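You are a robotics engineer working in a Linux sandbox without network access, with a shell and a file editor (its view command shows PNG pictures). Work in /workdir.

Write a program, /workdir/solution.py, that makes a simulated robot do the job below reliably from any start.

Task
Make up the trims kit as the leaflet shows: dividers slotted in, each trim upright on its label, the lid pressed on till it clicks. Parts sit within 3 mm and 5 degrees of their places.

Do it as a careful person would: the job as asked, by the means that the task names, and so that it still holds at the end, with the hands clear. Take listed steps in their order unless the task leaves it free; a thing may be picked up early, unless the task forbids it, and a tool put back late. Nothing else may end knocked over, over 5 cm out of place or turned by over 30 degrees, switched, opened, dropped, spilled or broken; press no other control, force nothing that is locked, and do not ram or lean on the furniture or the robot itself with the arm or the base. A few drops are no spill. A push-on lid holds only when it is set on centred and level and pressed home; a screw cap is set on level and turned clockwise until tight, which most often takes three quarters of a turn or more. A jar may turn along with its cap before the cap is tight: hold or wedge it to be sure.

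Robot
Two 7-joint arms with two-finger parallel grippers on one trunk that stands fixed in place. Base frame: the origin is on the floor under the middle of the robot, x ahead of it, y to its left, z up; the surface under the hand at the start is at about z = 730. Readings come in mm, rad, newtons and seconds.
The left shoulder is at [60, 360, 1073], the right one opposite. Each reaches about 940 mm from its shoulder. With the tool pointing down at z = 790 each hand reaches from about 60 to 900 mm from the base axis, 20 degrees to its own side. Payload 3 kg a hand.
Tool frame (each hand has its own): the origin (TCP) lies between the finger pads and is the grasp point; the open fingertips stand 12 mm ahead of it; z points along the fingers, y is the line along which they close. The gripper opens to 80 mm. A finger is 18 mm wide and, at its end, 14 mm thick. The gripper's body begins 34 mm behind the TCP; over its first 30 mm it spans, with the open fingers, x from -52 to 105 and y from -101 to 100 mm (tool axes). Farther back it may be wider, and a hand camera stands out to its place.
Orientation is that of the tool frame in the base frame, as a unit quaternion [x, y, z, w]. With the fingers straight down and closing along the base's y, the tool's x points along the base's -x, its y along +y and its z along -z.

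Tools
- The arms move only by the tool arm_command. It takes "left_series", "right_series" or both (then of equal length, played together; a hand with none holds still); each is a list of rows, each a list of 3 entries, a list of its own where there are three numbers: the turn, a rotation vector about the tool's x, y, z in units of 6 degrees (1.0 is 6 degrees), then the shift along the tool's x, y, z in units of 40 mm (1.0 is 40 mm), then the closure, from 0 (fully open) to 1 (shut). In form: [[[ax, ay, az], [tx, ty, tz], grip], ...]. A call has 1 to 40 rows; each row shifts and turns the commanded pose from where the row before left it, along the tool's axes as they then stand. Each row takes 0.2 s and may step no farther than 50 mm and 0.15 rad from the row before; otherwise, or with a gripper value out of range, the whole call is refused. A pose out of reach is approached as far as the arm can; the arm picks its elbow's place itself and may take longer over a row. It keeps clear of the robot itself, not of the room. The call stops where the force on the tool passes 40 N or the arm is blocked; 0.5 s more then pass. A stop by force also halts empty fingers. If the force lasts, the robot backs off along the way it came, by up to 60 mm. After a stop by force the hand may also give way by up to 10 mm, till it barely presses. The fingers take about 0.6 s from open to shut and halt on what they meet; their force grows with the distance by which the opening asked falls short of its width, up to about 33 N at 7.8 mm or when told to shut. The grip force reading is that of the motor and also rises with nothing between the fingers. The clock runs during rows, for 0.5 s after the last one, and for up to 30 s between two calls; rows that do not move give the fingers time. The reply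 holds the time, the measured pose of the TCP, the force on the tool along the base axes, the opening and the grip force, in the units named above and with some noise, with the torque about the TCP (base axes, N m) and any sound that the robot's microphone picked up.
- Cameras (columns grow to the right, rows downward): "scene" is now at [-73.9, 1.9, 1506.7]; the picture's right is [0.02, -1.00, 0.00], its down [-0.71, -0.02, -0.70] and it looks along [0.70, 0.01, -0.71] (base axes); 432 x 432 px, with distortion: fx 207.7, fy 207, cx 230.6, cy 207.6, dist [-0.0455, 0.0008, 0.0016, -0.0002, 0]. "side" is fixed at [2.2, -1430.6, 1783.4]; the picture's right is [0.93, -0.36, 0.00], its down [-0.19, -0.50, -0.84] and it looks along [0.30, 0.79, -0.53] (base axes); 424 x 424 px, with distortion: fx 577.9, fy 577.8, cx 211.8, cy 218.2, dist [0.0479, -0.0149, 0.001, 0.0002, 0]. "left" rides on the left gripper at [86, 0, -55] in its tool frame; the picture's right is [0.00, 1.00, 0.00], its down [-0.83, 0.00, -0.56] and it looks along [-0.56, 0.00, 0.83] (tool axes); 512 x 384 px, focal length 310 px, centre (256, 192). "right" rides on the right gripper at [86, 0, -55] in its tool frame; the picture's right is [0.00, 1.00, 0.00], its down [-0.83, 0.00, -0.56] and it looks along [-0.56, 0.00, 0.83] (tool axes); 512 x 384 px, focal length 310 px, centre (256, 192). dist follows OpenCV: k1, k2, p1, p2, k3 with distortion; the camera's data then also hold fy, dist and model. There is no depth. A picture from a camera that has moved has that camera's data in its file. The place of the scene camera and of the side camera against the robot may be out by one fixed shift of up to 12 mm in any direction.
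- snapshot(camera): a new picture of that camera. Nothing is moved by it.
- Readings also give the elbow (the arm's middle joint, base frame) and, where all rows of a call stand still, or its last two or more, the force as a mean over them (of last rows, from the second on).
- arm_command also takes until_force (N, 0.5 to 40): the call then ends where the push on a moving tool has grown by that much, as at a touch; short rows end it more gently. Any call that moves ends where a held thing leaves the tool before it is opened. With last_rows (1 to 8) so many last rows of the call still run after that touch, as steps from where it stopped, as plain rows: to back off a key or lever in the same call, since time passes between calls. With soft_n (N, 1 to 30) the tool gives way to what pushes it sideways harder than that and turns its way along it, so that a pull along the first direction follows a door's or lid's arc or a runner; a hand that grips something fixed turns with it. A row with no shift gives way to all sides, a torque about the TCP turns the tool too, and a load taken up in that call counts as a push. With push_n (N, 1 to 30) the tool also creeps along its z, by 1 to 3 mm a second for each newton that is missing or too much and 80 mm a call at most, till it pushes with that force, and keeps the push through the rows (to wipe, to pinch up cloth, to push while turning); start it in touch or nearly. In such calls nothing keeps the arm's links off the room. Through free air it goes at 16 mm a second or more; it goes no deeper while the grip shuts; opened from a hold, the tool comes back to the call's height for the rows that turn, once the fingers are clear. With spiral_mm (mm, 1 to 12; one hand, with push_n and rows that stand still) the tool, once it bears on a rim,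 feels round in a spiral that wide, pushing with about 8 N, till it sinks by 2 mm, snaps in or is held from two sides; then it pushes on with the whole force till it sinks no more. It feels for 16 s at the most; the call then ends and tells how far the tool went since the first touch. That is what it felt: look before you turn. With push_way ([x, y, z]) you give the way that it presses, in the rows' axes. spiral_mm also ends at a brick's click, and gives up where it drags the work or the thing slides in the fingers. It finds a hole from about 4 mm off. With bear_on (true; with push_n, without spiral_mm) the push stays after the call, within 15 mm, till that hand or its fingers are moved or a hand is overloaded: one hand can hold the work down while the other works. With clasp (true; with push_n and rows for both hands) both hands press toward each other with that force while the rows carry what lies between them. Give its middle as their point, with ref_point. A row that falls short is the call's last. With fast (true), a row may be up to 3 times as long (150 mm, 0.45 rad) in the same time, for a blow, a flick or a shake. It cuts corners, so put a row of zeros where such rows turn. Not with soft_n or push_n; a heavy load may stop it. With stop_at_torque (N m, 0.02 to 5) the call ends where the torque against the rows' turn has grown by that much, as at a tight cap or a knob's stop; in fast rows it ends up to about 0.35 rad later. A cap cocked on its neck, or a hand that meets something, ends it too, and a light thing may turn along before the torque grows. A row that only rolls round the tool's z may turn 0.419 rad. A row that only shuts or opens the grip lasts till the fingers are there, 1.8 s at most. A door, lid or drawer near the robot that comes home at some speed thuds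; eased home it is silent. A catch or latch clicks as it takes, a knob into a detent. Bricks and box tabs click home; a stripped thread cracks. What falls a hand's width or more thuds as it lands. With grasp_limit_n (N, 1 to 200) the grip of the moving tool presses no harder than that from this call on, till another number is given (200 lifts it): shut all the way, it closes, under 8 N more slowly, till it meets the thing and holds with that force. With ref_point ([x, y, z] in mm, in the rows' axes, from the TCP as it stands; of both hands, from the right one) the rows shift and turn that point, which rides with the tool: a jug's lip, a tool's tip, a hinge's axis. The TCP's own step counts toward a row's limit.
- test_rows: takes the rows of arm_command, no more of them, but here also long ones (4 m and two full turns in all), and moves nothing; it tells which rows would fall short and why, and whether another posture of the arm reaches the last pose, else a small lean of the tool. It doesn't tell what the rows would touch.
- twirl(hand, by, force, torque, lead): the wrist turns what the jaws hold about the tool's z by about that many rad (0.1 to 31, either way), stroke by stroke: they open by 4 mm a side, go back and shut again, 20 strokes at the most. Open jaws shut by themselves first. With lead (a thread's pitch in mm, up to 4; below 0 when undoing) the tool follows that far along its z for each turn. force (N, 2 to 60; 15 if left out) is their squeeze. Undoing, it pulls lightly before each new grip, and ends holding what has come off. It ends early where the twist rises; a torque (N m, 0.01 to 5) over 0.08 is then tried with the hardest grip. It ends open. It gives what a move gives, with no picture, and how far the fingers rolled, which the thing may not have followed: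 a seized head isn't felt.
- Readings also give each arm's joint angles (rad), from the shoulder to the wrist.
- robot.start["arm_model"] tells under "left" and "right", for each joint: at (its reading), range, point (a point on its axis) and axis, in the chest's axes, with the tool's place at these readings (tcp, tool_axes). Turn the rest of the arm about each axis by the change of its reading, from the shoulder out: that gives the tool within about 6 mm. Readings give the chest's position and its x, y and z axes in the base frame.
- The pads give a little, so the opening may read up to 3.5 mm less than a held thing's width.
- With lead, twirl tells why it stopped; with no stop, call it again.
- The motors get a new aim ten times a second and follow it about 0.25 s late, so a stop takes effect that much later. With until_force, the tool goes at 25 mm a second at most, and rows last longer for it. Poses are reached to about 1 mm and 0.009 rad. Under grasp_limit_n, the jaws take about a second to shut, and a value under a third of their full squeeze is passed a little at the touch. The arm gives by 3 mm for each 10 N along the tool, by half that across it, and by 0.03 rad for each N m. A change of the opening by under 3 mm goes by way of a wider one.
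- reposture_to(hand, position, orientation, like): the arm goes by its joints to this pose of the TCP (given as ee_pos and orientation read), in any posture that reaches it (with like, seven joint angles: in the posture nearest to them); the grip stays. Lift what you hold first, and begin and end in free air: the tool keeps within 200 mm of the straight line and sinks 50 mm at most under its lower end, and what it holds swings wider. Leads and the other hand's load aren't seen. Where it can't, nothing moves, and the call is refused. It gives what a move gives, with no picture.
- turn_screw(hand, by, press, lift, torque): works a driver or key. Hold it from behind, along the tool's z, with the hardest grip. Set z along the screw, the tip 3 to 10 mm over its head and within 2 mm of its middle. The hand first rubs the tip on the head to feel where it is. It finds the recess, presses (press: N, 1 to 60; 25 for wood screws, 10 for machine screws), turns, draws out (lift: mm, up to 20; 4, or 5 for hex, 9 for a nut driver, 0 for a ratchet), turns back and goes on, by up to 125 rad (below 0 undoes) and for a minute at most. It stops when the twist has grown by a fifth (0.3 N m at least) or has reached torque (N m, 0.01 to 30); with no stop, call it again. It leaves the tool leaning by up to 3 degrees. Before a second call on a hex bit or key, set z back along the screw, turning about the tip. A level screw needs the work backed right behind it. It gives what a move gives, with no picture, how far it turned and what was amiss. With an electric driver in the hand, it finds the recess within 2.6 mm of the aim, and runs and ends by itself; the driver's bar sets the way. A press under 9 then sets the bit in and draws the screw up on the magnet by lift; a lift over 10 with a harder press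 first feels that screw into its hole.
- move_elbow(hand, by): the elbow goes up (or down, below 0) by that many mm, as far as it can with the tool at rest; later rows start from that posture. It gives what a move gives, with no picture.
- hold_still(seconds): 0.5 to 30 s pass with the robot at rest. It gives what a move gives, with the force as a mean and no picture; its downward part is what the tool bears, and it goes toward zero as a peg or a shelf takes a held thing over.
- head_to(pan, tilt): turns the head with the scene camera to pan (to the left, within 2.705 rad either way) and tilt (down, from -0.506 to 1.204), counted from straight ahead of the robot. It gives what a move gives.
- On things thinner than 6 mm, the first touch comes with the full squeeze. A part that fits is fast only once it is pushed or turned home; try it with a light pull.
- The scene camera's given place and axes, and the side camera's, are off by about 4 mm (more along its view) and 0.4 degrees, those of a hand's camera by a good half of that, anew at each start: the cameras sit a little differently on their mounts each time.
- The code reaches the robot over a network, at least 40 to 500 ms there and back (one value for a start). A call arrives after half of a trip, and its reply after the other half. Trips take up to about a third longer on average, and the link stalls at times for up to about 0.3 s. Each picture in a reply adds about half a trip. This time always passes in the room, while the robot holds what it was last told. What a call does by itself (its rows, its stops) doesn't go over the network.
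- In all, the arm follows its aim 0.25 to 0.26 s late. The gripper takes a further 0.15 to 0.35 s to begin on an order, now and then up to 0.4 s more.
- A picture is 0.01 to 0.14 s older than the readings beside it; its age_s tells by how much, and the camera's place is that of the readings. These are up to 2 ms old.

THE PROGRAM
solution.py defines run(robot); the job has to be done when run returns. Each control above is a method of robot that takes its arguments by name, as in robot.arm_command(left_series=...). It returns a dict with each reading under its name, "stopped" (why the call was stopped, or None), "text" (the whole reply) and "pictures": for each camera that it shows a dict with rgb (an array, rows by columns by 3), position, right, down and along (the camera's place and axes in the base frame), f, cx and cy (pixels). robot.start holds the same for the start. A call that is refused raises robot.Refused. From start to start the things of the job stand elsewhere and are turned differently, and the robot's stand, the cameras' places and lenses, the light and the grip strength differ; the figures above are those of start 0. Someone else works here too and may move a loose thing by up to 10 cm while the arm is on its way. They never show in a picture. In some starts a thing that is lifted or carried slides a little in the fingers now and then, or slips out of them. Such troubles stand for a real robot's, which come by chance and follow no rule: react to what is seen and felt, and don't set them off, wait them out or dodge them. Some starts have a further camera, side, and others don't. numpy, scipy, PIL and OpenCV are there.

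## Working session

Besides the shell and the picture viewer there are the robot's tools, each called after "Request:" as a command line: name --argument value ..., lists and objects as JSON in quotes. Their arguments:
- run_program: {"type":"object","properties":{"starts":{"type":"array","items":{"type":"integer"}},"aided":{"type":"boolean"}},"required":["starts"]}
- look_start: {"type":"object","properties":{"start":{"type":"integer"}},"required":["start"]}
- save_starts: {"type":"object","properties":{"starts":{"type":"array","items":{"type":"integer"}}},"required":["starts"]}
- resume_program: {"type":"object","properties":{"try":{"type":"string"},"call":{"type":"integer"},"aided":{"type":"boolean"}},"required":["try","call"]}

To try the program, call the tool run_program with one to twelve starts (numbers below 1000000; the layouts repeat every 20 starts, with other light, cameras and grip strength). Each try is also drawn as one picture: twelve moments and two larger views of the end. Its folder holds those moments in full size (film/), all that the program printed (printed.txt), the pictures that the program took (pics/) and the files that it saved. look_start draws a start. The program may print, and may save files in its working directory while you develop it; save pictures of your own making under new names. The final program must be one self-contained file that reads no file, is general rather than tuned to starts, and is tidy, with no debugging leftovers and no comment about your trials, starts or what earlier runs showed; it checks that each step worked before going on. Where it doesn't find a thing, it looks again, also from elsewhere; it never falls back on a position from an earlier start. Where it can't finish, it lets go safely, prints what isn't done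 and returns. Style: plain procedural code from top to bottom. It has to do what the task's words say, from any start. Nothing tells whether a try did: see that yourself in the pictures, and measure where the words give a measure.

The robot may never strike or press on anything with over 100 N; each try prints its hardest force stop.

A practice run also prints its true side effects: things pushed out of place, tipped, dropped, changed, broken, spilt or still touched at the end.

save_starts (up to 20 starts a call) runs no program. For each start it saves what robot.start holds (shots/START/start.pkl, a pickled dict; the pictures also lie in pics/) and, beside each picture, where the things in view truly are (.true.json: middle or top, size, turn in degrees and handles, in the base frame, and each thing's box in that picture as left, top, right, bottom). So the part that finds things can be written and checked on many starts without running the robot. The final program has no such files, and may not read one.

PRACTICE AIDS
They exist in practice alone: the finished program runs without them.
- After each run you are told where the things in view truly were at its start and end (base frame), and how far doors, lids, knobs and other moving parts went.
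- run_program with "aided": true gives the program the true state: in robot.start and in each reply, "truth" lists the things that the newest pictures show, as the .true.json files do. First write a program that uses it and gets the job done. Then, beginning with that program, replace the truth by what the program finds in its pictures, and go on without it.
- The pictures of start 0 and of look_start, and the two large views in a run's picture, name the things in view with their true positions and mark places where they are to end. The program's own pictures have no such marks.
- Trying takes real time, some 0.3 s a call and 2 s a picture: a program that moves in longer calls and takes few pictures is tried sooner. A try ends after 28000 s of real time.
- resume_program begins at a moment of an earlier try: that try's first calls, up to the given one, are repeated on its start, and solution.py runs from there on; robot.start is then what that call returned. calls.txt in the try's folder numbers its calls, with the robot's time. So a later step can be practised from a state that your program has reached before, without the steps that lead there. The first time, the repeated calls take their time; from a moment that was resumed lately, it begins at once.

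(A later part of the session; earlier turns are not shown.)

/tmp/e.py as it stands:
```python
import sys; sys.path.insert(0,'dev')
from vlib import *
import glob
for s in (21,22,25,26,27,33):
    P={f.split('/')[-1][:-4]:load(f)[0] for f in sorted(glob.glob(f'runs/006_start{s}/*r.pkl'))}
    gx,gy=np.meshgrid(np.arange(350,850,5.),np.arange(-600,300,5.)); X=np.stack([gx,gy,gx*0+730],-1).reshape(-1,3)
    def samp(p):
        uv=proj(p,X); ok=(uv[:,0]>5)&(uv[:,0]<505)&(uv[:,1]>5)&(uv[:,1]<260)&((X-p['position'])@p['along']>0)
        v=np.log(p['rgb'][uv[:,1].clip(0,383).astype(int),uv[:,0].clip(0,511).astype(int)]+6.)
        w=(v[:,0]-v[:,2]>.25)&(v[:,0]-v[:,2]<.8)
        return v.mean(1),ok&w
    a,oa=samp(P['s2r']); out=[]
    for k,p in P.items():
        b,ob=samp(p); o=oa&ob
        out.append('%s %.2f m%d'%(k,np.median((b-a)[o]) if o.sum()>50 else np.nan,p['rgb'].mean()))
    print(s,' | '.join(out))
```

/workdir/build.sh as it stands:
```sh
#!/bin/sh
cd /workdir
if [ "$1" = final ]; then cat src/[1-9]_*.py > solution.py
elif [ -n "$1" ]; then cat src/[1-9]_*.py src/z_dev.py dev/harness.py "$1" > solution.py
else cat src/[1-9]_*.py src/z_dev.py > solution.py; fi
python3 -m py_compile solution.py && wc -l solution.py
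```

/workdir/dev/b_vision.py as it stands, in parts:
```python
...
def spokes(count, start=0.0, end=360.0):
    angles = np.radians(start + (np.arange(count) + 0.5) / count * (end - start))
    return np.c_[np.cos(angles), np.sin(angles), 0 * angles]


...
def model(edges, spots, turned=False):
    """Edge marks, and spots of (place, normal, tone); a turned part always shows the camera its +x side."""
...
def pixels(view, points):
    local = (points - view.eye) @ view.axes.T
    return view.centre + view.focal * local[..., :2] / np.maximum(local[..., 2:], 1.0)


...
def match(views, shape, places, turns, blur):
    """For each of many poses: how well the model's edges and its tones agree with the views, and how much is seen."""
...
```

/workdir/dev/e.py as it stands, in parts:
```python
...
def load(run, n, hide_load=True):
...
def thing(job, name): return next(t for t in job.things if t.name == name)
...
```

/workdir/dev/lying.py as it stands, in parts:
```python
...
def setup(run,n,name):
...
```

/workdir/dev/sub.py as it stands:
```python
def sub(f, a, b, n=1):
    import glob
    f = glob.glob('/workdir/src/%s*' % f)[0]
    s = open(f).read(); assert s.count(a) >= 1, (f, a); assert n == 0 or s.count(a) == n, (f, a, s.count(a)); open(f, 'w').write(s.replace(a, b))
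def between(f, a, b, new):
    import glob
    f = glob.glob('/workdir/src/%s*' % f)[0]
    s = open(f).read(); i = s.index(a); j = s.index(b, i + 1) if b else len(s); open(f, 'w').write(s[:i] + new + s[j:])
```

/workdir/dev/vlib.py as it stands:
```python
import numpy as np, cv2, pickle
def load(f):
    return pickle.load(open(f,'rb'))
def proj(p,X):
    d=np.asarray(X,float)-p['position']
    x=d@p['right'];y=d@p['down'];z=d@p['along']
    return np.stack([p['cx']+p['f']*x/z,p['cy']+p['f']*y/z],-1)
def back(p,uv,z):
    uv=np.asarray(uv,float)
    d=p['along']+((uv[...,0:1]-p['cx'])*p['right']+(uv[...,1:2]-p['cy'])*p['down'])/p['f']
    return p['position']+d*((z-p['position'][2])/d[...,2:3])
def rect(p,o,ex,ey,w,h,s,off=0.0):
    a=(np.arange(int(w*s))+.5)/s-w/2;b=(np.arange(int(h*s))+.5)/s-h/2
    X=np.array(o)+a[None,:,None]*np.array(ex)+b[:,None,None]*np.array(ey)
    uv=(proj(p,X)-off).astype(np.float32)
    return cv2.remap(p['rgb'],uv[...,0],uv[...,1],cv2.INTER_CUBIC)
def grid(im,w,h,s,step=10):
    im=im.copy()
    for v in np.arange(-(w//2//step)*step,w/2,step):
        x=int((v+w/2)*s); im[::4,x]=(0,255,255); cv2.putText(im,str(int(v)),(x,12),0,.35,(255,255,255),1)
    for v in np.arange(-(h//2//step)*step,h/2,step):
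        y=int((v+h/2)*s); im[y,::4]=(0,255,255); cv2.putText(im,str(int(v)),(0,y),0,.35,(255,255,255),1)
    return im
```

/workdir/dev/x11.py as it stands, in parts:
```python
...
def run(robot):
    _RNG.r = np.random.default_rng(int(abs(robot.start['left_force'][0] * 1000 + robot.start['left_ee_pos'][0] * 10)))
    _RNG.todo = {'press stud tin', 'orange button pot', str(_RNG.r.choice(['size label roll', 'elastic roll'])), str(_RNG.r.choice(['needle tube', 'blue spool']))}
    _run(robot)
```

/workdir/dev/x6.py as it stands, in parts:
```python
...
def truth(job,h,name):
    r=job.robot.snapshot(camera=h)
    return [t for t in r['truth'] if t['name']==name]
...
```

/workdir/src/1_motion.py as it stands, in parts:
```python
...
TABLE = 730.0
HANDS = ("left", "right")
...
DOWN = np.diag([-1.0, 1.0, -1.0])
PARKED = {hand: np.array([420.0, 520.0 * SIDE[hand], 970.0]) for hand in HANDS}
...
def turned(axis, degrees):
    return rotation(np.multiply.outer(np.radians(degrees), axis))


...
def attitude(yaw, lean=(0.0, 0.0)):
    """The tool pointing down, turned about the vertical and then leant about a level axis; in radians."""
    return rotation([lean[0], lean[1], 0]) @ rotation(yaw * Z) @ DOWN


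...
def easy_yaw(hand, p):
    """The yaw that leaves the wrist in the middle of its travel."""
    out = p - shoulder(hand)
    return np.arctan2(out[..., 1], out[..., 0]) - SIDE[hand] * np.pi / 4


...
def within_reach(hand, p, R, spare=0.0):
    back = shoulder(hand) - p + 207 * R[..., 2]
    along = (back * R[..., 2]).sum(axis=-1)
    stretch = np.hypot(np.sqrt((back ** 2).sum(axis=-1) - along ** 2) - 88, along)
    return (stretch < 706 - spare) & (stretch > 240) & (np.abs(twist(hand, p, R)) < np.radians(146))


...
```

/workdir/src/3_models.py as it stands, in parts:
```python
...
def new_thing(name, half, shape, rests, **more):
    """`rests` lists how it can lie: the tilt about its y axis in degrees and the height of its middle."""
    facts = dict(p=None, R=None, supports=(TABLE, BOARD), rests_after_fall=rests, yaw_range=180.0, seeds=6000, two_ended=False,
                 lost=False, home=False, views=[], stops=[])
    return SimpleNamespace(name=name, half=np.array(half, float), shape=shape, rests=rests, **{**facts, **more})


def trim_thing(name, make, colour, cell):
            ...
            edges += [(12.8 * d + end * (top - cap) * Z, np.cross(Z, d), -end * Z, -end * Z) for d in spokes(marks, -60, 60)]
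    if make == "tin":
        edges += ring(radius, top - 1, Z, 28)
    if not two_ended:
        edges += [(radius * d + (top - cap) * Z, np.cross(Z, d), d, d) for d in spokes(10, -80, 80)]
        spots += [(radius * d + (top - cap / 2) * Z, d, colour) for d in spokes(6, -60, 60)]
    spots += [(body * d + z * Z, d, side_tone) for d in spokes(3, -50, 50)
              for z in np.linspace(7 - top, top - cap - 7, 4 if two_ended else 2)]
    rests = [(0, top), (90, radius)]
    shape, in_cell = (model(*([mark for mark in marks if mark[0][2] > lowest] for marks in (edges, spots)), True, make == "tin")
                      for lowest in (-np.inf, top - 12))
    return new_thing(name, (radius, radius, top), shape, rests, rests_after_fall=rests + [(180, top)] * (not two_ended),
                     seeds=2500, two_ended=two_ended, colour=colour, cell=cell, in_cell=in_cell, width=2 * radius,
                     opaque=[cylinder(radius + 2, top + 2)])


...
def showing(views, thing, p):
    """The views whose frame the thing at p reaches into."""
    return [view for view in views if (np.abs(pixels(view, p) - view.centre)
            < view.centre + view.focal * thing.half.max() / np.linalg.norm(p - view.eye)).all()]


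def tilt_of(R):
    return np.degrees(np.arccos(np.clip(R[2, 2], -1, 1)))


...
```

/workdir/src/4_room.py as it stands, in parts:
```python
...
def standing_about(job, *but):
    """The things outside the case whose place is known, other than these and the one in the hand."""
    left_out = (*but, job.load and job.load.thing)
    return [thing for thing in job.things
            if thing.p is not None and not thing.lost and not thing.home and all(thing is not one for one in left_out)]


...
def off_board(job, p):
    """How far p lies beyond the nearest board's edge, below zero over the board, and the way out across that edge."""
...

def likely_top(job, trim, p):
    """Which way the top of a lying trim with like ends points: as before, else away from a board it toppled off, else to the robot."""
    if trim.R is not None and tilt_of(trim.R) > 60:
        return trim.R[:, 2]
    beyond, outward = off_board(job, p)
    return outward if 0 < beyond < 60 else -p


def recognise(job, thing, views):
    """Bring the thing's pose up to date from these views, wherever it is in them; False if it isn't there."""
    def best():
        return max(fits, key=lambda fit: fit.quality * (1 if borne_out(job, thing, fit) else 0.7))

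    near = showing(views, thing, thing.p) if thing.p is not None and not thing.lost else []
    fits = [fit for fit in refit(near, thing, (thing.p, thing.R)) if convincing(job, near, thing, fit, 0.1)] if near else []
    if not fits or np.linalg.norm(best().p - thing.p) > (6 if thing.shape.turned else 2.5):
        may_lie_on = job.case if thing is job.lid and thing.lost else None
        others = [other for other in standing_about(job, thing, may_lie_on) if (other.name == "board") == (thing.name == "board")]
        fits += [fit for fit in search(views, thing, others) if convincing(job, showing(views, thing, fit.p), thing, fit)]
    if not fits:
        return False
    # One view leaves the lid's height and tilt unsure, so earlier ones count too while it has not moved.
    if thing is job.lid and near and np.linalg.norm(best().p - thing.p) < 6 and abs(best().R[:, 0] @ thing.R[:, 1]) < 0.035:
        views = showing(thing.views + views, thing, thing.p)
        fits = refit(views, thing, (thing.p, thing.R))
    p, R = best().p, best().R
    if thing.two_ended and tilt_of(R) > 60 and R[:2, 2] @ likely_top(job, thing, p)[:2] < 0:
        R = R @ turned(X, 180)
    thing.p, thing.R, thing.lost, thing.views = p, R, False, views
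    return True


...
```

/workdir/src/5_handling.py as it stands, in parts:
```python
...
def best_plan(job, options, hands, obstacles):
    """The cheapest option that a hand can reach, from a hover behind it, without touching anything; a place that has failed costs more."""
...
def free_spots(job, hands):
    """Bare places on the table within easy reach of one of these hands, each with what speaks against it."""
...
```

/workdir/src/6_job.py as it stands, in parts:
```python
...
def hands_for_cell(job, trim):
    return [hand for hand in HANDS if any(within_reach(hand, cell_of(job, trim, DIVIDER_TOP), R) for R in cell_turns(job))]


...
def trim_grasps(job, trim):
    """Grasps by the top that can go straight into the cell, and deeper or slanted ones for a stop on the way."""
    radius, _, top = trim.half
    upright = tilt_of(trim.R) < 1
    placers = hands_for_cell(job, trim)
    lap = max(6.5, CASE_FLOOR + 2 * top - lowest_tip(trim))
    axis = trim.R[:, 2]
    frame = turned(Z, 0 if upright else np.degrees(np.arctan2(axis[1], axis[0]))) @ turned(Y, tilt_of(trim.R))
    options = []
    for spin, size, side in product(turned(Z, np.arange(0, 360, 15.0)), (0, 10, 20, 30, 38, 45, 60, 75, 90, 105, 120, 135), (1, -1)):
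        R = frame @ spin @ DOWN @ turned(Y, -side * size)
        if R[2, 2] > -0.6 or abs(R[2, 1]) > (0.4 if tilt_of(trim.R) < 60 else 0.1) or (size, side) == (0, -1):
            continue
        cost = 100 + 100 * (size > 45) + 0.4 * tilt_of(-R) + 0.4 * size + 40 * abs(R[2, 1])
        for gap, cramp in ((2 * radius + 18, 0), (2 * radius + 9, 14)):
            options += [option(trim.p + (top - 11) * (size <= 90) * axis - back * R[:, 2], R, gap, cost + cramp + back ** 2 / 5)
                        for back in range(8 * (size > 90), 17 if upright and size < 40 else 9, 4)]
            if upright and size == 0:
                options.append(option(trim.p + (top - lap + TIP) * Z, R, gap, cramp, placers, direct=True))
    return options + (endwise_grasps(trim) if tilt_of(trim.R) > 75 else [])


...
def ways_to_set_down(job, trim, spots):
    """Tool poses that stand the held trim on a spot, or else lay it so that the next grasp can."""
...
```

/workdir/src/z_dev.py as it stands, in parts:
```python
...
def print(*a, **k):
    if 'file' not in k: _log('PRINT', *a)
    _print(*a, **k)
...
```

```bash
cd /workdir; python3 - <<'E'
import sys; sys.path.insert(0,'dev')
from sub import *
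sub('3_','''seeds=6000, two_ended=False,
                 lost''','''seeds=6000, two_ended=False,
                 groove=None, lost''')
sub('3_','''    rests = [(0, top), (90, radius)]
''','''    rests = [(0, top), (90, radius)]
    groove = make == "tin" and model([(body * d + z * Z, np.cross(Z, d), d, d) for d in spokes(16, -65, 65) for z in (5, 7)], spots, True)
''')
sub('3_','''seeds=2500, two_ended=two_ended, colour=colour, cell=cell, in_cell=in_cell, width=2 * radius,
''','''seeds=2500, two_ended=two_ended, groove=groove, colour=colour, cell=cell, in_cell=in_cell, width=2 * radius,
''')
between('4_','def likely_top','def recognise','''def ends_swapped(job, trim, views, p, R):
    """Whether a fit has taken the foot of a fallen trim for its top. The tin's top is the end with the groove.

    Of two like ends it is the same as before, else the one away from a board that the trim toppled off, else the nearer one."""
    if trim.groove and (tilt_of(R) > 60 or trim.rests == trim.rests_after_fall):
        as_fitted, swapped = match(showing(views, trim, p), trim.groove, np.array([p, p]), R @ turned(X, (0, 180)), 0)[0]
        return swapped > as_fitted + 0.1 * R[2, 2]
    if not trim.two_ended or tilt_of(R) < 60:
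        return False
    beyond, outward = off_board(job, p)
    top = trim.R[:, 2] if trim.R is not None and tilt_of(trim.R) > 60 else outward if 0 < beyond < 60 else -p
    return R[:2, 2] @ top[:2] < 0


''')
sub('4_','''    if thing.two_ended and tilt_of(R) > 60 and R[:2, 2] @ likely_top(job, thing, p)[:2] < 0:''','''    if ends_swapped(job, thing, views, p, R):''')
E
cat > dev/d11.py <<'E'
import sys; sys.path.insert(0,'/workdir/dev')
from lying import *
def one(a):
    run,n,name=a
    job,v,t=setup(run,n,name)
    tr=truth(v,name)
    if not tr: return None
    c=np.array(tr[0]['centre']); px=pixels(v,c)
    if not ((np.abs(px-v.centre)<v.centre-20).all() and v.tones[int(px[1]),int(px[0]),3]>0): return None
    if not recognise(job,t,[v]): return (name,'miss',run,n)
    d=np.linalg.norm(t.p-c); g=match([v], t.groove, np.array([t.p, t.p]), t.R @ turned(X, (0, 180)), 0)[0].round(2).tolist() if t.groove else ''
    return (name,'ok' if d<4 and abs(tilt_of(t.R)-tr[0]['tilt'])<8 else 'BAD',run,n,round(d,1),round(tilt_of(t.R)),tr[0]['tilt'],g, round(np.linalg.norm(c-v.eye)))
todo=[]
for d in sorted(glob.glob('/workdir/runs/03[56]*')):
    for name in ('press stud tin','needle tube','orange button pot'):
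        ns=[int(m) for m in re.findall(r'see %s \[(\d+)\]'%name,open(d+'/log.txt').read())][:1]
        todo+=[(os.path.basename(d),n,name) for n in ns+list(range(1,13))]
R=[x for x in Pool(2).map(one,todo) if x]
import collections
print(collections.Counter(r[:2] for r in R))
for r in R:
    if r[1]=='BAD' or (r[1]=='ok' and r[7] and r[7][0]-r[7][1]<0.1): print(*r)
E
python3 dev/lying.py tin v | grep -v absent | cut -c1-110; time python3 dev/d11.py
```

```text
037_start10 21 press stud tin ok dist 300 [-0.6 -0.2  0. ] tilt 90 head 117 e0.68 t0.59 s0.87
037_start10 22 press stud tin ok dist 318 [0.9 0.3 0. ] tilt 90 head 117 e0.42 t0.51 s0.67
037_start10 23 press stud tin ok dist 306 [-0.3  0.5  0. ] tilt 90 head 117 e0.72 t0.32 s0.73
037_start10 24 press stud tin ok dist 206 [ 0.7 -0.8  0. ] tilt 90 head 120 e0.55 t0.59 s0.85
037_start10 25 press stud tin ok dist 204 [ 0.1 -0.4  0. ] tilt 90 head 117 e0.71 t0.40 s0.59
037_start8 21 press stud tin miss dist 303 
037_start8 22 press stud tin ok dist 330 [-0.9 -0.9  0. ] tilt 90 head 5 e0.63 t0.54 s0.73
037_start8 23 press stud tin ok dist 320 [ 0.1 -0.8  0. ] tilt 90 head 4 e0.66 t0.61 s0.73
037_start8 24 press stud tin ok dist 198 [ 0.2 -1.   0. ] tilt 90 head 3 e0.79 t0.57 s0.71
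037_start8 25 press stud tin ok dist 199 [-0.6 -0.6  0. ] tilt 90 head 3 e0.74 t0.63 s0.71
037_start9 21 press stud tin ok dist 311 [-1.1 -0.1  0. ] tilt 90 head 66 e0.54 t0.40 s0.73
037_start9 22 press stud tin ok dist 307 [ 0.  -0.8  0. ] tilt 90 head 64 e0.47 t0.43 s0.65
037_start9 23 press stud tin ok dist 304 [-0.4 -0.5  0. ] tilt 90 head 66 e0.49 t0.35 s0.60
037_start9 24 press stud tin ok dist 201 [-0.3 -0.6  0. ] tilt 90 head 66 e0.56 t0.44 s0.65
037_start9 25 press stud tin ok dist 203 [-0.1  0.2  0. ] tilt 90 head 64 e0.68 t0.39 s0.86
038_start93 54 press stud tin ok dist 299 [-1.  -0.1  0. ] tilt 90 head 154 e0.57 t0.44 s0.53
038_start93 55 press stud tin miss dist 145 
038_start93 58 press stud tin ok dist 146 [-0.1 -0.1  0. ] tilt 90 head 180 e0.47 t0.53 s0.58
038_start93 59 press stud tin ok dist 148 [-0.2  0.1  0. ] tilt 90 head -180 e0.65 t0.52 s0.70
038_start93 60 press stud tin ok dist 145 [-0.   0.1  0. ] tilt 90 head -179 e0.45 t0.52 s0.58
038_start93 61 press stud tin ok dist 147 [-0.3 -0.1  0. ] tilt 90 head -179 e0.65 t0.52 s0.70
038_start93 62 press stud tin ok dist 145 [-0.  -0.3 -1.9] tilt 86 head -180 e0.56 t0.53 s0.60
038_start93 63 press stud tin ok dist 146 [-0.3  0.1  0. ] tilt 90 head 178 e0.63 t0.47 s0.70
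038_start93 64 press stud tin ok dist 145 [0.3 0.1 0. ] tilt 90 head -180 e0.53 t0.46 s0.61
038_start93 65 press stud tin ok dist 146 [0.2 0.2 0. ] tilt 90 head -180 e0.43 t0.53 s0.58
036_start72 45 press stud tin ok dist 288 [-1.  -0.7  0. ] tilt 90 head 78 e0.46 t0.40 s0.70
Counter({('needle tube', 'ok'): 56, ('orange button pot', 'ok'): 44, ('press stud tin', 'BAD'): 33, ('press stud tin', 'ok'): 28, ('needle tube', 'BAD'): 10, ('orange button pot', 'BAD'): 7, ('press stud tin', 'miss'): 2})
press stud tin ok 035_start64 42 0.8 0 0 [0.23, 0.28] 148
press stud tin ok 035_start64 1 0.6 0 0 [0.02, 0.1] 379
press stud tin BAD 035_start64 3 1.8 180 0 [0.35, 0.03] 397
needle tube BAD 035_start64 6 10.5 36 0  347
press stud tin BAD 035_start65 45 0.1 180 0 [0.31, 0.21] 148
press stud tin BAD 035_start65 3 1.1 180 0 [0.29, 0.18] 483
press stud tin BAD 035_start65 5 1.0 180 0 [0.33, 0.1] 436
press stud tin ok 035_start65 7 0.9 0 0 [0.05, 0.13] 371
press stud tin BAD 035_start65 9 1.5 180 0 [0.24, 0.01] 348
press stud tin BAD 035_start65 11 2.0 180 0 [0.35, 0.02] 337
orange button pot BAD 035_start65 4 8.6 19 19  454
orange button pot BAD 035_start65 6 6.5 19 19  348
orange button pot BAD 035_start65 12 8.9 21 19  319
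press stud tin BAD 035_start66 41 0.1 180 0 [0.39, 0.15] 156
press stud tin ok 035_start66 6 0.9 0 0 [0.16, 0.13] 425
press stud tin ok 035_start66 9 0.7 0 0 [0.13, 0.12] 325
needle tube BAD 035_start66 1 10.2 36 0  360
orange button pot BAD 035_start66 7 6.6 18 19  404
orange button pot BAD 035_start66 11 5.7 22 19  324
press stud tin BAD 035_start67 46 0.5 180 0 [0.28, 0.08] 157
press stud tin BAD 035_start68 50 1.0 180 0 [0.29, 0.06] 153
press stud tin BAD 035_start68 8 0.5 180 0 [0.33, 0.06] 364
needle tube BAD 035_start68 11 13.3 37 0  335
press stud tin ok 035_start69 1 1.4 0 0 [0.16, 0.14] 402
press stud tin BAD 035_start69 3 0.6 180 0 [0.4, 0.16] 487
press stud tin BAD 035_start69 6 0.7 180 0 [0.24, 0.01] 392
needle tube BAD 035_start69 9 13.9 40 0  393
needle tube BAD 035_start69 11 14.5 42 0  383
press stud tin BAD 035_start70 39 0.2 180 0 [0.35, 0.22] 149
press stud tin ok 035_start70 1 0.8 0 0 [0.14, 0.15] 394
press stud tin BAD 035_start70 6 0.0 180 0 [0.3, 0.04] 403
press stud tin ok 035_start70 7 0.2 0 0 [0.17, 0.12] 318
needle tube BAD 035_start70 5 15.4 26 0  344
press stud tin ok 035_start71 6 0.7 0 0 [0.13, 0.14] 426
press stud tin BAD 035_start71 9 0.3 180 0 [0.2, 0.09] 348
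press stud tin BAD 035_start71 12 0.8 180 0 [0.25, 0.05] 387
needle tube BAD 035_start71 6 9.3 35 0  340
press stud tin BAD 036_start69 40 0.3 180 0 [0.39, 0.16] 160
press stud tin BAD 036_start69 1 1.0 180 0 [0.14, 0.03] 402
press stud tin BAD 036_start69 6 0.6 180 0 [0.22, 0.02] 392
needle tube BAD 036_start69 7 37.2 51 0  459
needle tube BAD 036_start69 9 11.5 40 0  393
press stud tin ok 036_start72 7 1.0 0 0 [0.13, 0.19] 487
press stud tin ok 036_start72 9 0.9 0 0 [0.07, 0.1] 375
press stud tin ok 036_start72 11 1.3 0 0 [0.23, 0.23] 462
press stud tin ok 036_start73 44 0.6 0 0 [0.29, 0.29] 156
press stud tin ok 036_start73 1 0.3 0 0 [0.05, 0.13] 356
press stud tin BAD 036_start73 3 0.2 180 0 [0.31, 0.02] 385
press stud tin BAD 036_start74 52 0.2 180 0 [0.37, 0.14] 157
press stud tin BAD 036_start74 5 0.5 180 0 [0.3, 0.13] 461
press stud tin ok 036_start74 7 0.4 0 0 [0.08, 0.1] 381
press stud tin BAD 036_start74 9 0.8 180 0 [0.22, 0.03] 338
press stud tin BAD 036_start74 11 0.9 180 0 [0.32, 0.02] 347
press stud tin BAD 036_start75 45 0.7 180 0 [0.41, 0.06] 151
press stud tin BAD 036_start75 6 1.1 19 0 [0.28, 0.36] 426
needle tube BAD 036_start75 8 10.2 41 0  407
press stud tin BAD 036_start76 46 0.3 180 0 [0.38, 0.07] 160
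press stud tin BAD 036_start76 6 0.7 180 0 [0.12, 0.02] 413
press stud tin BAD 036_start76 8 1.9 180 0 [0.29, 0.04] 479
press stud tin BAD 036_start76 9 1.3 180 0 [0.33, 0.03] 390
press stud tin ok 036_start76 12 0.5 0 0 [0.07, 0.13] 332
orange button pot BAD 036_start76 9 5.9 23 0  304
press stud tin BAD 036_start77 44 0.2 180 0 [0.36, 0.14] 153
press stud tin ok 036_start77 7 1.0 0 0 [0.14, 0.15] 434
press stud tin BAD 036_start77 9 14.9 35 0 [0.74, 0.79] 334
orange button pot BAD 036_start77 9 6.8 26 0  312
press stud tin BAD 036_start78 41 0.5 180 0 [0.42, 0.08] 156
real	1m57.777s
user	3m40.077s
sys	0m6.724s
```

```bash
cd /workdir; python3 - <<'E'
import sys; sys.path.insert(0,'dev')
from sub import *
sub('3_','[(180, top)] * (not two_ended),','[(180, top)] * (make in ("tube", "pot")),')
between('4_','def ends_swapped','def recognise','''def ends_swapped(job, trim, views, p, R):
    """Whether a fit has taken the foot of a lying trim for its top. The tin's top is the end with the groove.

    Of two like ends it is the same as before, else the one away from a board that the trim toppled off, else the nearer one."""
    if trim.groove:
        as_fitted, swapped = match(showing(views, trim, p), trim.groove, np.array([p, p]), R @ turned(X, (0, 180)), 0)[0]
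        return swapped > as_fitted
    beyond, outward = off_board(job, p)
    top = trim.R[:, 2] if trim.R is not None and tilt_of(trim.R) > 60 else outward if 0 < beyond < 60 else -p
    return trim.two_ended and R[:2, 2] @ top[:2] < 0


''')
sub('4_','''    if ends_swapped(job, thing, views, p, R):''','''    if tilt_of(R) > 60 and ends_swapped(job, thing, views, p, R):''')
E
cat > dev/d12.py <<'E'
"""Planner walk-through: from a trim's pose to the direct grasp, without the robot."""
import sys; sys.path.insert(0,'/workdir/dev')
from lying import *
import e
e.arm_can = lambda *a: True
e.tool = lambda job, hand: (PARKED[hand], DOWN)
for run,n,name in (('038_start81',34,'needle tube'),('038_start87',31,'needle tube'),('038_start99',34,'needle tube'),('038_start87',76,'white spool'),('038_start87',86,'white spool'),('038_start93',54,'press stud tin')):
    job,v,t=setup(run,n,name)
    job.survey=[load(run,k)[1] for k in range(1,13)]
    print(run,name,recognise(job,t,[v]), t.p, tilt_of(t.R))
    for step in range(6):
        plan = best_plan(job, trim_grasps(job, t), HANDS, standing_about(job,t))
        print('   grasp',plan and (plan.hand, plan.p, round(plan.cost), plan.endwise, plan.gap, 'lean %.0f'%tilt_of(-plan.R), 'slant %.0f'%np.degrees(np.arccos(np.clip(-plan.R[:,2]@t.R[:,2],-1,1))),plan.direct))
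        if not plan or plan.direct: break
        job.load=SimpleNamespace(hand=plan.hand,thing=t,p=plan.R.T@(t.p-plan.p),R=plan.R.T@t.R,width=t.width,plan=plan)
        spots=[one for one in free_spots(job,hands_for_cell(job,t)) if within_reach(plan.hand, one[0], attitude(easy_yaw(plan.hand, one[0])), 30)]
        s=best_plan(job,ways_to_set_down(job,t,spots[:12]),[plan.hand],standing_about(job))
        if not s: print('   no set down'); break
        t.p,t.R=s.p+s.R@job.load.p,s.R@job.load.R; job.load=None; t.stops.append(s.spot)
        print('      set',s.p,round(s.cost),'lean %.0f'%tilt_of(-s.R),'tilt %.0f'%tilt_of(t.R),t.R[:,2])
        if tilt_of(t.R)>60: t.R=turned(Z,np.degrees(np.arctan2(t.R[1,2],t.R[0,2])))@turned(Y,90); t.p[2]=TABLE+t.half[0]
        else: t.R=np.eye(3); t.p[2]=TABLE+t.half[2]
E
python3 dev/d12.py
```

```text
038_start81 needle tube True [545.3  32.5 749.5] 180.0
   grasp ('right', array([545.3,  32.5, 757.5]), 292, True, np.float64(55.0), 'lean 0', 'slant 180', False)
      set [ 490.  -210.   757.5] 97 lean 0 tilt 180 [ 0. -0. -1.]
   grasp ('right', array([ 497.1, -222.3,  747.7]), 149, False, np.float64(42.0), 'lean 45', 'slant 45', False)
      set [ 486.4 -270.   765.8] -49 lean 37 tilt 8 [ 0.1 -0.   1. ]
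   grasp ('right', array([ 490. , -270. ,  767.5]), 0, False, np.float64(42.0), 'lean 0', 'slant 0', True)
038_start87 needle tube True [473.2 -87.  749.5] 180.0
   grasp ('right', array([473.2, -87. , 761.5]), 296, True, np.float64(55.0), 'lean 0', 'slant 180', False)
      set [ 430.  -300.   761.5] 99 lean 0 tilt 180 [ 0. -0. -1.]
   grasp ('right', array([ 437.1, -312.3,  747.7]), 149, False, np.float64(42.0), 'lean 45', 'slant 45', False)
      set [456.4 -60.  765.8] -55 lean 37 tilt 8 [ 0.1 -0.   1. ]
   grasp ('right', array([460. , -60. , 767.5]), 0, False, np.float64(42.0), 'lean 0', 'slant 0', True)
038_start99 needle tube True [558.2 -92.2 749.5] 180.0
   grasp ('right', array([557.6, -86.6, 755.2]), 285, False, np.float64(42.0), 'lean 45', 'slant 135', False)
      set [ 492.9 -241.7  755.2] 111 lean 25 tilt 110 [-0.8  0.5 -0.3]
   grasp ('right', array([ 477.7, -232.9,  747.7]), 149, False, np.float64(42.0), 'lean 45', 'slant 45', False)
      set [ 516.4 -150.   765.8] -57 lean 37 tilt 8 [ 0.1 -0.   1. ]
   grasp ('right', array([ 520. , -150. ,  767.5]), 0, False, np.float64(42.0), 'lean 0', 'slant 0', True)
038_start87 white spool True [564.   46.3 744. ] 89.99999999999999
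   grasp ('left', array([565.1,  38.3, 752. ]), 249, False, np.float64(46.0), 'lean 0', 'slant 90', False)
      set [362.  30. 752.] 70 lean 0 tilt 90 [-1.  0. -0.]
   grasp ('right', array([356.3,  30. , 749.7]), 149, False, np.float64(46.0), 'lean 45', 'slant 45', False)
      set [ 428.7 -332.3  766. ] -28 lean 33 tilt 12 [0.1 0.2 1. ]
   grasp ('right', array([ 430. , -330. ,  768.9]), 0, False, np.float64(46.0), 'lean 0', 'slant 0', True)
038_start87 white spool True [461.3  30.6 744. ] 89.99999999999999
   grasp ('left', array([453.3,  30.5, 748. ]), 239, False, np.float64(46.0), 'lean 0', 'slant 90', False)
      set [422. 240. 748.] 70 lean 0 tilt 90 [-1.  0. -0.]
   grasp ('right', array([416.3, 240. , 749.7]), 149, False, np.float64(46.0), 'lean 45', 'slant 45', False)
      set [ 428.7 -332.3  766. ] -28 lean 33 tilt 12 [0.1 0.2 1. ]
   grasp ('right', array([ 430. , -330. ,  768.9]), 0, False, np.float64(46.0), 'lean 0', 'slant 0', True)
038_start93 press stud tin True [493.1 220.9 747. ] 89.99999999999999
   grasp ('right', array([493.1, 220.9, 751. ]), 288, True, np.float64(44.0), 'lean 0', 'slant 90', False)
      set [490. -90. 751.] 54 lean 0 tilt 90 [-1.  0.  0.]
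   grasp ('left', array([483.8, -90. , 749.5]), 139, False, np.float64(52.0), 'lean 52', 'slant 38', False)
      set [428.4 -30.  752.7] -46 lean 30 tilt 8 [0.1 0.  1. ]
   grasp ('right', array([430., -30., 764.]), 0, False, np.float64(52.0), 'lean 0', 'slant 0', True)
```

```bash
cd /workdir; python3 - <<'E'
import sys; sys.path.insert(0,'dev')
from sub import *
sub('6_','if tilt_of(trim.R) > 75 else []','if abs(tilt_of(trim.R) - 90) < 15 else []')
E
python3 dev/d12.py | head -14; sed -i "s/str(_RNG.r.choice(\['needle tube', 'blue spool'\]))/'needle tube'/" dev/x11.py; ./build.sh dev/x11.py
```

```text
038_start81 needle tube True [545.3  32.5 749.5] 180.0
   grasp ('right', array([541.8,  37. , 755.2]), 285, False, np.float64(42.0), 'lean 45', 'slant 135', False)
      set [ 493.4 -210.   755.2] 109 lean 25 tilt 110 [-0.9  0.  -0.3]
   grasp ('left', array([ 475.8, -210. ,  747.7]), 149, False, np.float64(42.0), 'lean 45', 'slant 45', False)
      set [486.4  90.  765.8] -49 lean 37 tilt 8 [0.1 0.  1. ]
   grasp ('right', array([490. ,  90. , 767.5]), 0, False, np.float64(42.0), 'lean 0', 'slant 0', True)
038_start87 needle tube True [473.2 -87.  749.5] 180.0
   grasp ('left', array([469.7, -91.4, 755.2]), 285, False, np.float64(42.0), 'lean 45', 'slant 135', False)
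      set [403.4 -30.  755.2] 115 lean 25 tilt 110 [-0.9  0.  -0.3]
   grasp ('left', array([385.8, -30. , 747.7]), 149, False, np.float64(42.0), 'lean 45', 'slant 45', False)
      set [456.4 -30.  765.8] -52 lean 37 tilt 8 [0.1 0.  1. ]
   grasp ('right', array([460. , -30. , 767.5]), 0, False, np.float64(42.0), 'lean 0', 'slant 0', True)
038_start99 needle tube True [558.2 -92.2 749.5] 180.0
   grasp ('right', array([557.6, -86.6, 755.2]), 285, False, np.float64(42.0), 'lean 45', 'slant 135', False)
2009 solution.py
```

Request:
run_program --starts '[101,107,119,113,102,105]' --aided true

```text
start 101: the program ran to its end; ended at 1491 s after 943 calls; force stops 0; side effects: none; picture: runs/039_start101/film.png
truly, at the start (base frame, mm): trims case middle [678.0, -40.0, 756.0], turned -90.0 degrees; long divider middle [608.0, -355.0, 758.0], turned -90.0 degrees; short divider middle [641.0, -295.0, 758.0], turned -90.0 degrees; short divider middle [671.0, -415.0, 758.0], turned -90.0 degrees; short divider middle [701.0, -295.0, 758.0], turned -90.0 degrees; small white spool middle [477.0, -11.0, 749.0], turned 143.0 degrees; small red spool middle [900.0, 219.0, 744.0], turned 96.0 degrees; small blue spool middle [455.0, 289.0, 749.0], turned -62.0 degrees; needle tube middle [813.0, -42.0, 749.0], turned 152.0 degrees; elastic roll middle [729.0, 438.0, 745.0], turned -57.0 degrees; size label roll middle [793.0, 96.0, 745.0], turned 112.0 degrees; orange button pot middle [690.0, 196.0, 756.0], turned 93.0 degrees; press stud tin middle [549.0, -106.0, 744.0], turned 76.0 degrees; trims case lid middle [801.0, -355.0, 752.0], turned -90.0 degrees; small pink spool middle [609.0, 284.0, 757.0], turned -87.0 degrees; purple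 button pot middle [681.0, 355.0, 756.0], turned -87.0 degrees
truly, at the end (base frame, mm): trims case middle [675.0, -41.0, 756.0], turned -90.0 degrees; long divider middle [674.0, -42.0, 756.0], turned -90.0 degrees; short divider middle [675.0, 20.0, 756.0], turned 0.0 degrees; short divider middle [675.0, -41.0, 756.0], turned 0.0 degrees; short divider middle [675.0, -103.0, 756.0], turned 180.0 degrees; small white spool middle [709.0, 49.0, 755.0], turned 168.0 degrees; small red spool middle [708.0, -11.0, 755.0], turned -115.0 degrees; small blue spool middle [708.0, -71.0, 755.0], turned -102.0 degrees; needle tube middle [708.0, -134.0, 755.0], turned -61.0 degrees; elastic roll middle [641.0, 50.0, 751.0], turned -156.0 degrees; size label roll middle [642.0, -11.0, 751.0], turned 77.0 degrees; orange button pot middle [641.0, -73.0, 754.0], turned 97.0 degrees; press stud tin middle [641.0, -134.0, 750.0], turned 34.0 degrees; trims case lid middle [675.0, -41.0, 789.0], turned -90.0 degrees; small pink spool middle [609.0, 284.0, 757.0], turned -87.0 degrees; purple button pot middle [681.0, 355.0, 756.0], turned -87.0 degrees
emulated slip; trying again
the needle tube could not be pinned down; trying again
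the needle tube could not be pinned down; trying again
the needle tube could not be pinned down; trying again
there is no room to set the red spool down; trying again
the red spool slipped out of the fingers; trying again
there is no room to set the red spool down; trying again
there is no room to set the red spool down; trying again
there is no room to set the red spool down; trying again
the red spool slipped out of the fingers; trying again
emulated slip; trying again
the orange button pot slipped out of the fingers; trying again
emulated slip; trying again
The kit is made up and the lid has clicked on.

start 107: the program ran to its end; ended at 1155 s after 639 calls; force stops 0; side effects: none; picture: runs/039_start107/film.png
truly, at the start (base frame, mm): trims case middle [643.0, -93.0, 756.0], turned -82.0 degrees; long divider middle [558.0, -405.0, 758.0], turned -90.0 degrees; short divider middle [591.0, -345.0, 758.0], turned -90.0 degrees; short divider middle [621.0, -465.0, 758.0], turned -90.0 degrees; short divider middle [651.0, -345.0, 758.0], turned -90.0 degrees; small white spool middle [564.0, 47.0, 744.0], turned 7.0 degrees; small red spool middle [489.0, 393.0, 749.0], turned -19.0 degrees; small blue spool middle [741.0, 134.0, 757.0], turned -171.0 degrees; needle tube middle [501.0, -95.0, 749.0], turned -67.0 degrees; elastic roll middle [552.0, 182.0, 753.0], turned 102.0 degrees; size label roll middle [444.0, -194.0, 745.0], turned 40.0 degrees; orange button pot middle [431.0, 125.0, 748.0], turned 1.0 degrees; press stud tin middle [623.0, 258.0, 752.0], turned -94.0 degrees; trims case lid middle [751.0, -405.0, 752.0], turned -90.0 degrees; small pink spool middle [578.0, 259.0, 757.0], turned -90.0 degrees; purple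 button pot middle [653.0, 327.0, 756.0], turned -90.0 degrees
truly, at the end (base frame, mm): trims case middle [638.0, -100.0, 756.0], turned -83.0 degrees; long divider middle [638.0, -100.0, 756.0], turned -83.0 degrees; short divider middle [631.0, -39.0, 756.0], turned -173.0 degrees; short divider middle [638.0, -100.0, 756.0], turned -173.0 degrees; short divider middle [645.0, -161.0, 756.0], turned -173.0 degrees; small white spool middle [660.0, -5.0, 755.0], turned 136.0 degrees; small red spool middle [668.0, -67.0, 755.0], turned -34.0 degrees; small blue spool middle [675.0, -126.0, 755.0], turned -154.0 degrees; needle tube middle [683.0, -187.0, 755.0], turned -73.0 degrees; elastic roll middle [593.0, -13.0, 751.0], turned 71.0 degrees; size label roll middle [602.0, -75.0, 751.0], turned 39.0 degrees; orange button pot middle [608.0, -133.0, 754.0], turned -89.0 degrees; press stud tin middle [614.0, -195.0, 750.0], turned -133.0 degrees; trims case lid middle [638.0, -100.0, 789.0], turned -83.0 degrees; purple button pot middle [653.0, 327.0, 756.0], turned -90.0 degrees; trims kit parts board middle [683.0, -405.0, 740.0], turned -90.0 degrees
the long divider caught on the case; trying again
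the short divider slipped out of the fingers; trying again
emulated slip; trying again
the press stud tin slipped out of the fingers; trying again
emulated slip; trying again
the orange button pot slipped out of the fingers; trying again
emulated slip; trying again
The kit is made up and the lid has clicked on.

start 119: the program ran to its end; ended at 1407 s after 893 calls; force stops 0; side effects: none; picture: runs/039_start119/film.png
truly, at the start (base frame, mm): trims case middle [751.0, -152.0, 756.0], turned -117.0 degrees; long divider middle [608.0, -455.0, 758.0], turned -90.0 degrees; short divider middle [641.0, -395.0, 758.0], turned -90.0 degrees; short divider middle [671.0, -515.0, 758.0], turned -90.0 degrees; short divider middle [701.0, -395.0, 758.0], turned -90.0 degrees; small white spool middle [797.0, 283.0, 757.0], turned 87.0 degrees; small red spool middle [809.0, -2.0, 744.0], turned 10.0 degrees; small blue spool middle [848.0, 156.0, 757.0], turned 35.0 degrees; needle tube middle [524.0, 108.0, 749.0], turned -113.0 degrees; elastic roll middle [847.0, 277.0, 753.0], turned 113.0 degrees; size label roll middle [485.0, 167.0, 745.0], turned -132.0 degrees; orange button pot middle [670.0, 123.0, 756.0], turned 137.0 degrees; press stud tin middle [505.0, 48.0, 744.0], turned 143.0 degrees; trims case lid middle [801.0, -455.0, 752.0], turned -90.0 degrees; small pink spool middle [628.0, 209.0, 757.0], turned -90.0 degrees; trims kit parts board middle [733.0, 175.0, 734.0], turned -90.0 degrees
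truly, at the end (base frame, mm): trims case middle [632.0, -163.0, 756.0], turned -117.0 degrees; long divider middle [633.0, -163.0, 756.0], turned -117.0 degrees; short divider middle [660.0, -109.0, 756.0], turned -27.0 degrees; short divider middle [633.0, -163.0, 756.0], turned -27.0 degrees; short divider middle [605.0, -217.0, 756.0], turned -27.0 degrees; small white spool middle [704.0, -96.0, 755.0], turned 39.0 degrees; small red spool middle [677.0, -151.0, 755.0], turned 132.0 degrees; small blue spool middle [648.0, -205.0, 755.0], turned 13.0 degrees; needle tube middle [620.0, -260.0, 755.0], turned 119.0 degrees; elastic roll middle [645.0, -66.0, 751.0], turned 32.0 degrees; size label roll middle [616.0, -121.0, 751.0], turned -134.0 degrees; orange button pot middle [588.0, -175.0, 754.0], turned 9.0 degrees; press stud tin middle [560.0, -230.0, 750.0], turned 28.0 degrees; trims case lid middle [632.0, -163.0, 789.0], turned -117.0 degrees; trims kit parts board middle [733.0, -455.0, 740.0], turned -90.0 degrees; purple button pot middle [703.0, 277.0, 756.0], turned -90.0 degrees
emulated slip; trying again
the needle tube could not be pinned down; trying again
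the needle tube could not be pinned down; trying again
the needle tube could not be pinned down; trying again
the needle tube could not be pinned down; trying again
the needle tube could not be pinned down; trying again
no hand can get at the red spool; trying again
emulated slip; trying again
emulated slip; trying again
emulated slip; trying again
The kit is made up and the lid has clicked on.

start 113: the program ran to its end; ended at 1042 s after 640 calls; force stops 0; side effects: none; picture: runs/039_start113/film.png
truly, at the start (base frame, mm): trims case middle [658.0, 11.0, 756.0], turned -38.0 degrees; long divider middle [558.0, -305.0, 758.0], turned -90.0 degrees; short divider middle [591.0, -245.0, 758.0], turned -90.0 degrees; short divider middle [621.0, -365.0, 758.0], turned -90.0 degrees; short divider middle [651.0, -245.0, 758.0], turned -90.0 degrees; small white spool middle [724.0, 148.0, 744.0], turned -14.0 degrees; small red spool middle [643.0, 565.0, 749.0], turned -135.0 degrees; small blue spool middle [365.0, 233.0, 749.0], turned 165.0 degrees; needle tube middle [696.0, 309.0, 757.0], turned -73.0 degrees; elastic roll middle [739.0, 426.0, 753.0], turned -167.0 degrees; size label roll middle [472.0, 132.0, 745.0], turned -20.0 degrees; orange button pot middle [483.0, 192.0, 748.0], turned -82.0 degrees; press stud tin middle [451.0, 289.0, 744.0], turned -167.0 degrees; trims case lid middle [814.0, -371.0, 750.0], turned -159.0 degrees; small pink spool middle [578.0, 359.0, 757.0], turned -90.0 degrees; purple button pot middle [653.0, 427.0, 756.0], turned -90.0 degrees
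truly, at the end (base frame, mm): trims case middle [650.0, 8.0, 756.0], turned -38.0 degrees; long divider middle [651.0, 8.0, 756.0], turned -38.0 degrees; short divider middle [603.0, 46.0, 756.0], turned -128.0 degrees; short divider middle [651.0, 9.0, 756.0], turned -129.0 degrees; short divider middle [699.0, -29.0, 756.0], turned -128.0 degrees; small white spool middle [600.0, 92.0, 755.0], turned 88.0 degrees; small red spool middle [648.0, 53.0, 755.0], turned 177.0 degrees; small blue spool middle [694.0, 17.0, 755.0], turned 163.0 degrees; needle tube middle [742.0, -22.0, 755.0], turned 136.0 degrees; elastic roll middle [557.0, 39.0, 751.0], turned 160.0 degrees; size label roll middle [606.0, 2.0, 751.0], turned 25.0 degrees; orange button pot middle [653.0, -37.0, 754.0], turned 170.0 degrees; press stud tin middle [702.0, -74.0, 750.0], turned -133.0 degrees; trims case lid middle [650.0, 8.0, 789.0], turned -38.0 degrees; small pink spool middle [578.0, 359.0, 757.0], turned -90.0 degrees; purple button pot middle [653.0, 427.0, 756.0], turned -90.0 degrees
emulated slip; trying again
emulated slip; trying again
emulated slip; trying again
emulated slip; trying again
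The kit is made up and the lid has clicked on.

start 102: the program ran to its end; ended at 1491 s after 800 calls; force stops 0; side effects: none; picture: runs/039_start102/film.png
truly, at the start (base frame, mm): trims case middle [693.0, -205.0, 756.0], turned 22.0 degrees; long divider middle [608.0, -505.0, 758.0], turned -90.0 degrees; short divider middle [641.0, -445.0, 758.0], turned -90.0 degrees; short divider middle [671.0, -565.0, 758.0], turned -90.0 degrees; short divider middle [701.0, -445.0, 758.0], turned -90.0 degrees; small white spool middle [824.0, 95.0, 757.0], turned -92.0 degrees; small red spool middle [568.0, -51.0, 749.0], turned 7.0 degrees; small blue spool middle [866.0, 171.0, 757.0], turned -63.0 degrees; needle tube middle [557.0, 31.0, 741.0], turned -91.0 degrees; elastic roll middle [472.0, 51.0, 745.0], turned 22.0 degrees; size label roll middle [782.0, -4.0, 753.0], turned -179.0 degrees; orange button pot middle [760.0, 190.0, 756.0], turned 170.0 degrees; press stud tin middle [508.0, -115.0, 744.0], turned 104.0 degrees; trims case lid middle [879.0, -567.0, 752.0], turned -6.0 degrees; small pink spool middle [628.0, 159.0, 757.0], turned -90.0 degrees; trims kit parts board middle [733.0, 125.0, 734.0], turned -90.0 degrees
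truly, at the end (base frame, mm): trims case middle [688.0, -203.0, 756.0], turned 22.0 degrees; long divider middle [688.0, -202.0, 756.0], turned -158.0 degrees; short divider middle [631.0, -226.0, 756.0], turned -68.0 degrees; short divider middle [688.0, -202.0, 756.0], turned -68.0 degrees; short divider middle [744.0, -179.0, 756.0], turned -67.0 degrees; small white spool middle [590.0, -206.0, 755.0], turned -134.0 degrees; small red spool middle [647.0, -183.0, 755.0], turned -6.0 degrees; small blue spool middle [703.0, -160.0, 755.0], turned -45.0 degrees; needle tube middle [760.0, -137.0, 755.0], turned 72.0 degrees; elastic roll middle [615.0, -269.0, 751.0], turned 78.0 degrees; size label roll middle [673.0, -246.0, 751.0], turned -118.0 degrees; orange button pot middle [729.0, -222.0, 754.0], turned -134.0 degrees; press stud tin middle [785.0, -200.0, 750.0], turned -174.0 degrees; trims case lid middle [688.0, -203.0, 789.0], turned 22.0 degrees; trims kit parts board middle [733.0, -505.0, 740.0], turned -90.0 degrees
emulated slip; trying again
emulated slip; trying again
the orange button pot slipped out of the fingers; trying again
emulated slip; trying again
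the size label roll slipped out of the fingers; trying again
emulated slip; trying again
The kit is made up and the lid has clicked on.

start 105: the program ran to its end; ended at 1178 s after 689 calls; force stops 0; side effects: none; picture: runs/039_start105/film.png
truly, at the start (base frame, mm): trims case middle [727.0, -210.0, 756.0], turned -90.0 degrees; long divider middle [658.0, -505.0, 758.0], turned -90.0 degrees; short divider middle [691.0, -445.0, 758.0], turned -90.0 degrees; short divider middle [721.0, -565.0, 758.0], turned -90.0 degrees; short divider middle [751.0, -445.0, 758.0], turned -90.0 degrees; small white spool middle [869.0, -146.0, 749.0], turned -54.0 degrees; small red spool middle [491.0, 48.0, 749.0], turned 89.0 degrees; small blue spool middle [800.0, 106.0, 757.0], turned -8.0 degrees; needle tube middle [615.0, -217.0, 749.0], turned 122.0 degrees; elastic roll middle [850.0, -210.0, 745.0], turned -42.0 degrees; size label roll middle [587.0, 185.0, 745.0], turned 82.0 degrees; orange button pot middle [661.0, -24.0, 752.0], turned -26.0 degrees; press stud tin middle [675.0, 334.0, 744.0], turned -87.0 degrees; trims case lid middle [851.0, -505.0, 752.0], turned -90.0 degrees; small pink spool middle [678.0, 159.0, 757.0], turned -90.0 degrees; purple button pot middle [753.0, 227.0, 756.0], turned -90.0 degrees
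truly, at the end (base frame, mm): trims case middle [724.0, -212.0, 756.0], turned -90.0 degrees; long divider middle [724.0, -212.0, 756.0], turned -90.0 degrees; short divider middle [724.0, -151.0, 756.0], turned 180.0 degrees; short divider middle [724.0, -212.0, 756.0], turned 180.0 degrees; short divider middle [724.0, -273.0, 756.0], turned -180.0 degrees; small white spool middle [756.0, -120.0, 755.0], turned -63.0 degrees; small red spool middle [756.0, -180.0, 755.0], turned 65.0 degrees; small blue spool middle [757.0, -242.0, 755.0], turned -18.0 degrees; needle tube middle [757.0, -303.0, 755.0], turned -170.0 degrees; elastic roll middle [690.0, -120.0, 751.0], turned -86.0 degrees; size label roll middle [690.0, -181.0, 751.0], turned 43.0 degrees; orange button pot middle [689.0, -243.0, 754.0], turned 142.0 degrees; press stud tin middle [689.0, -305.0, 750.0], turned -158.0 degrees; trims case lid middle [724.0, -212.0, 789.0], turned -90.0 degrees; trims kit parts board middle [783.0, -505.0, 740.0], turned -90.0 degrees
emulated slip; trying again
the white spool slipped out of the fingers; trying again
the press stud tin slipped out of the fingers; trying again
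the press stud tin slipped out of the fingers; trying again
emulated slip; trying again
emulated slip; trying again
The kit is made up and the lid has clicked on.
```

```bash
cd /workdir; grep -H RESULT runs/039*/log.txt | cut -c1-170; grep -n "EMULATED\|PRINT" runs/039_start101/log.txt | cut -c1-120; grep "PRINT" runs/039_start119/log.txt | cut -c1-120
```

```text
runs/039_start101/log.txt: 1491  RESULT BAD [(1.7, 0, 'orange button pot'), (1.6, 0, 'white spool'), (1.5, 0, 'press stud tin')] tilt 180
runs/039_start102/log.txt: 1491  RESULT OK [(1.1, 0, 'short divider'), (1.0, 0, 'short divider'), (1.0, 0, 'long divider')] tilt 0
runs/039_start105/log.txt: 1178  RESULT BAD [(2.1, 0, 'red spool'), (2.0, 180, 'press stud tin'), (1.5, 0, 'needle tube')] tilt 180
runs/039_start107/log.txt: 1154  RESULT OK [(1.7, 0, 'size label roll'), (1.7, 0, 'press stud tin'), (1.4, 0, 'red spool')] tilt 0
runs/039_start113/log.txt: 1041  RESULT OK [(2.0, 0, 'press stud tin'), (1.8, 0, 'blue spool'), (1.7, 0, 'size label roll')] tilt 0
runs/039_start119/log.txt: 1406  RESULT OK [(1.1, 0, 'elastic roll'), (1.0, 0, 'short divider'), (1.0, 0, 'red spool')] tilt 0
75:  308   EMULATED SLIP needle tube [520.5  97.2 805. ]
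77:  308  PRINT emulated slip; trying again
112:  386  PRINT the needle tube could not be pinned down; trying again
144:  462  PRINT the needle tube could not be pinned down; trying again
176:  537  PRINT the needle tube could not be pinned down; trying again
266:  825  PRINT there is no room to set the red spool down; trying again
288:  876  PRINT the red spool slipped out of the fingers; trying again
311:  937  PRINT there is no room to set the red spool down; trying again
333:  996  PRINT there is no room to set the red spool down; trying again
355: 1055  PRINT there is no room to set the red spool down; trying again
370: 1084  PRINT the red spool slipped out of the fingers; trying again
386: 1148   EMULATED SLIP press stud tin [ 514.4 -137.   805. ]
388: 1148  PRINT emulated slip; trying again
412: 1224  PRINT the orange button pot slipped out of the fingers; trying again
442: 1326   EMULATED SLIP elastic roll [701.9 312.1 805. ]
444: 1326  PRINT emulated slip; trying again
513: 1491  PRINT The kit is made up and the lid has clicked on.
  280  PRINT emulated slip; trying again
  341  PRINT the needle tube could not be pinned down; trying again
  398  PRINT the needle tube could not be pinned down; trying again
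  456  PRINT the needle tube could not be pinned down; trying again
  514  PRINT the needle tube could not be pinned down; trying again
  572  PRINT the needle tube could not be pinned down; trying again
  706  PRINT no hand can get at the red spool; trying again
  898  PRINT emulated slip; trying again
  983  PRINT emulated slip; trying again
 1174  PRINT emulated slip; trying again
 1406  PRINT The kit is made up and the lid has clicked on.
```

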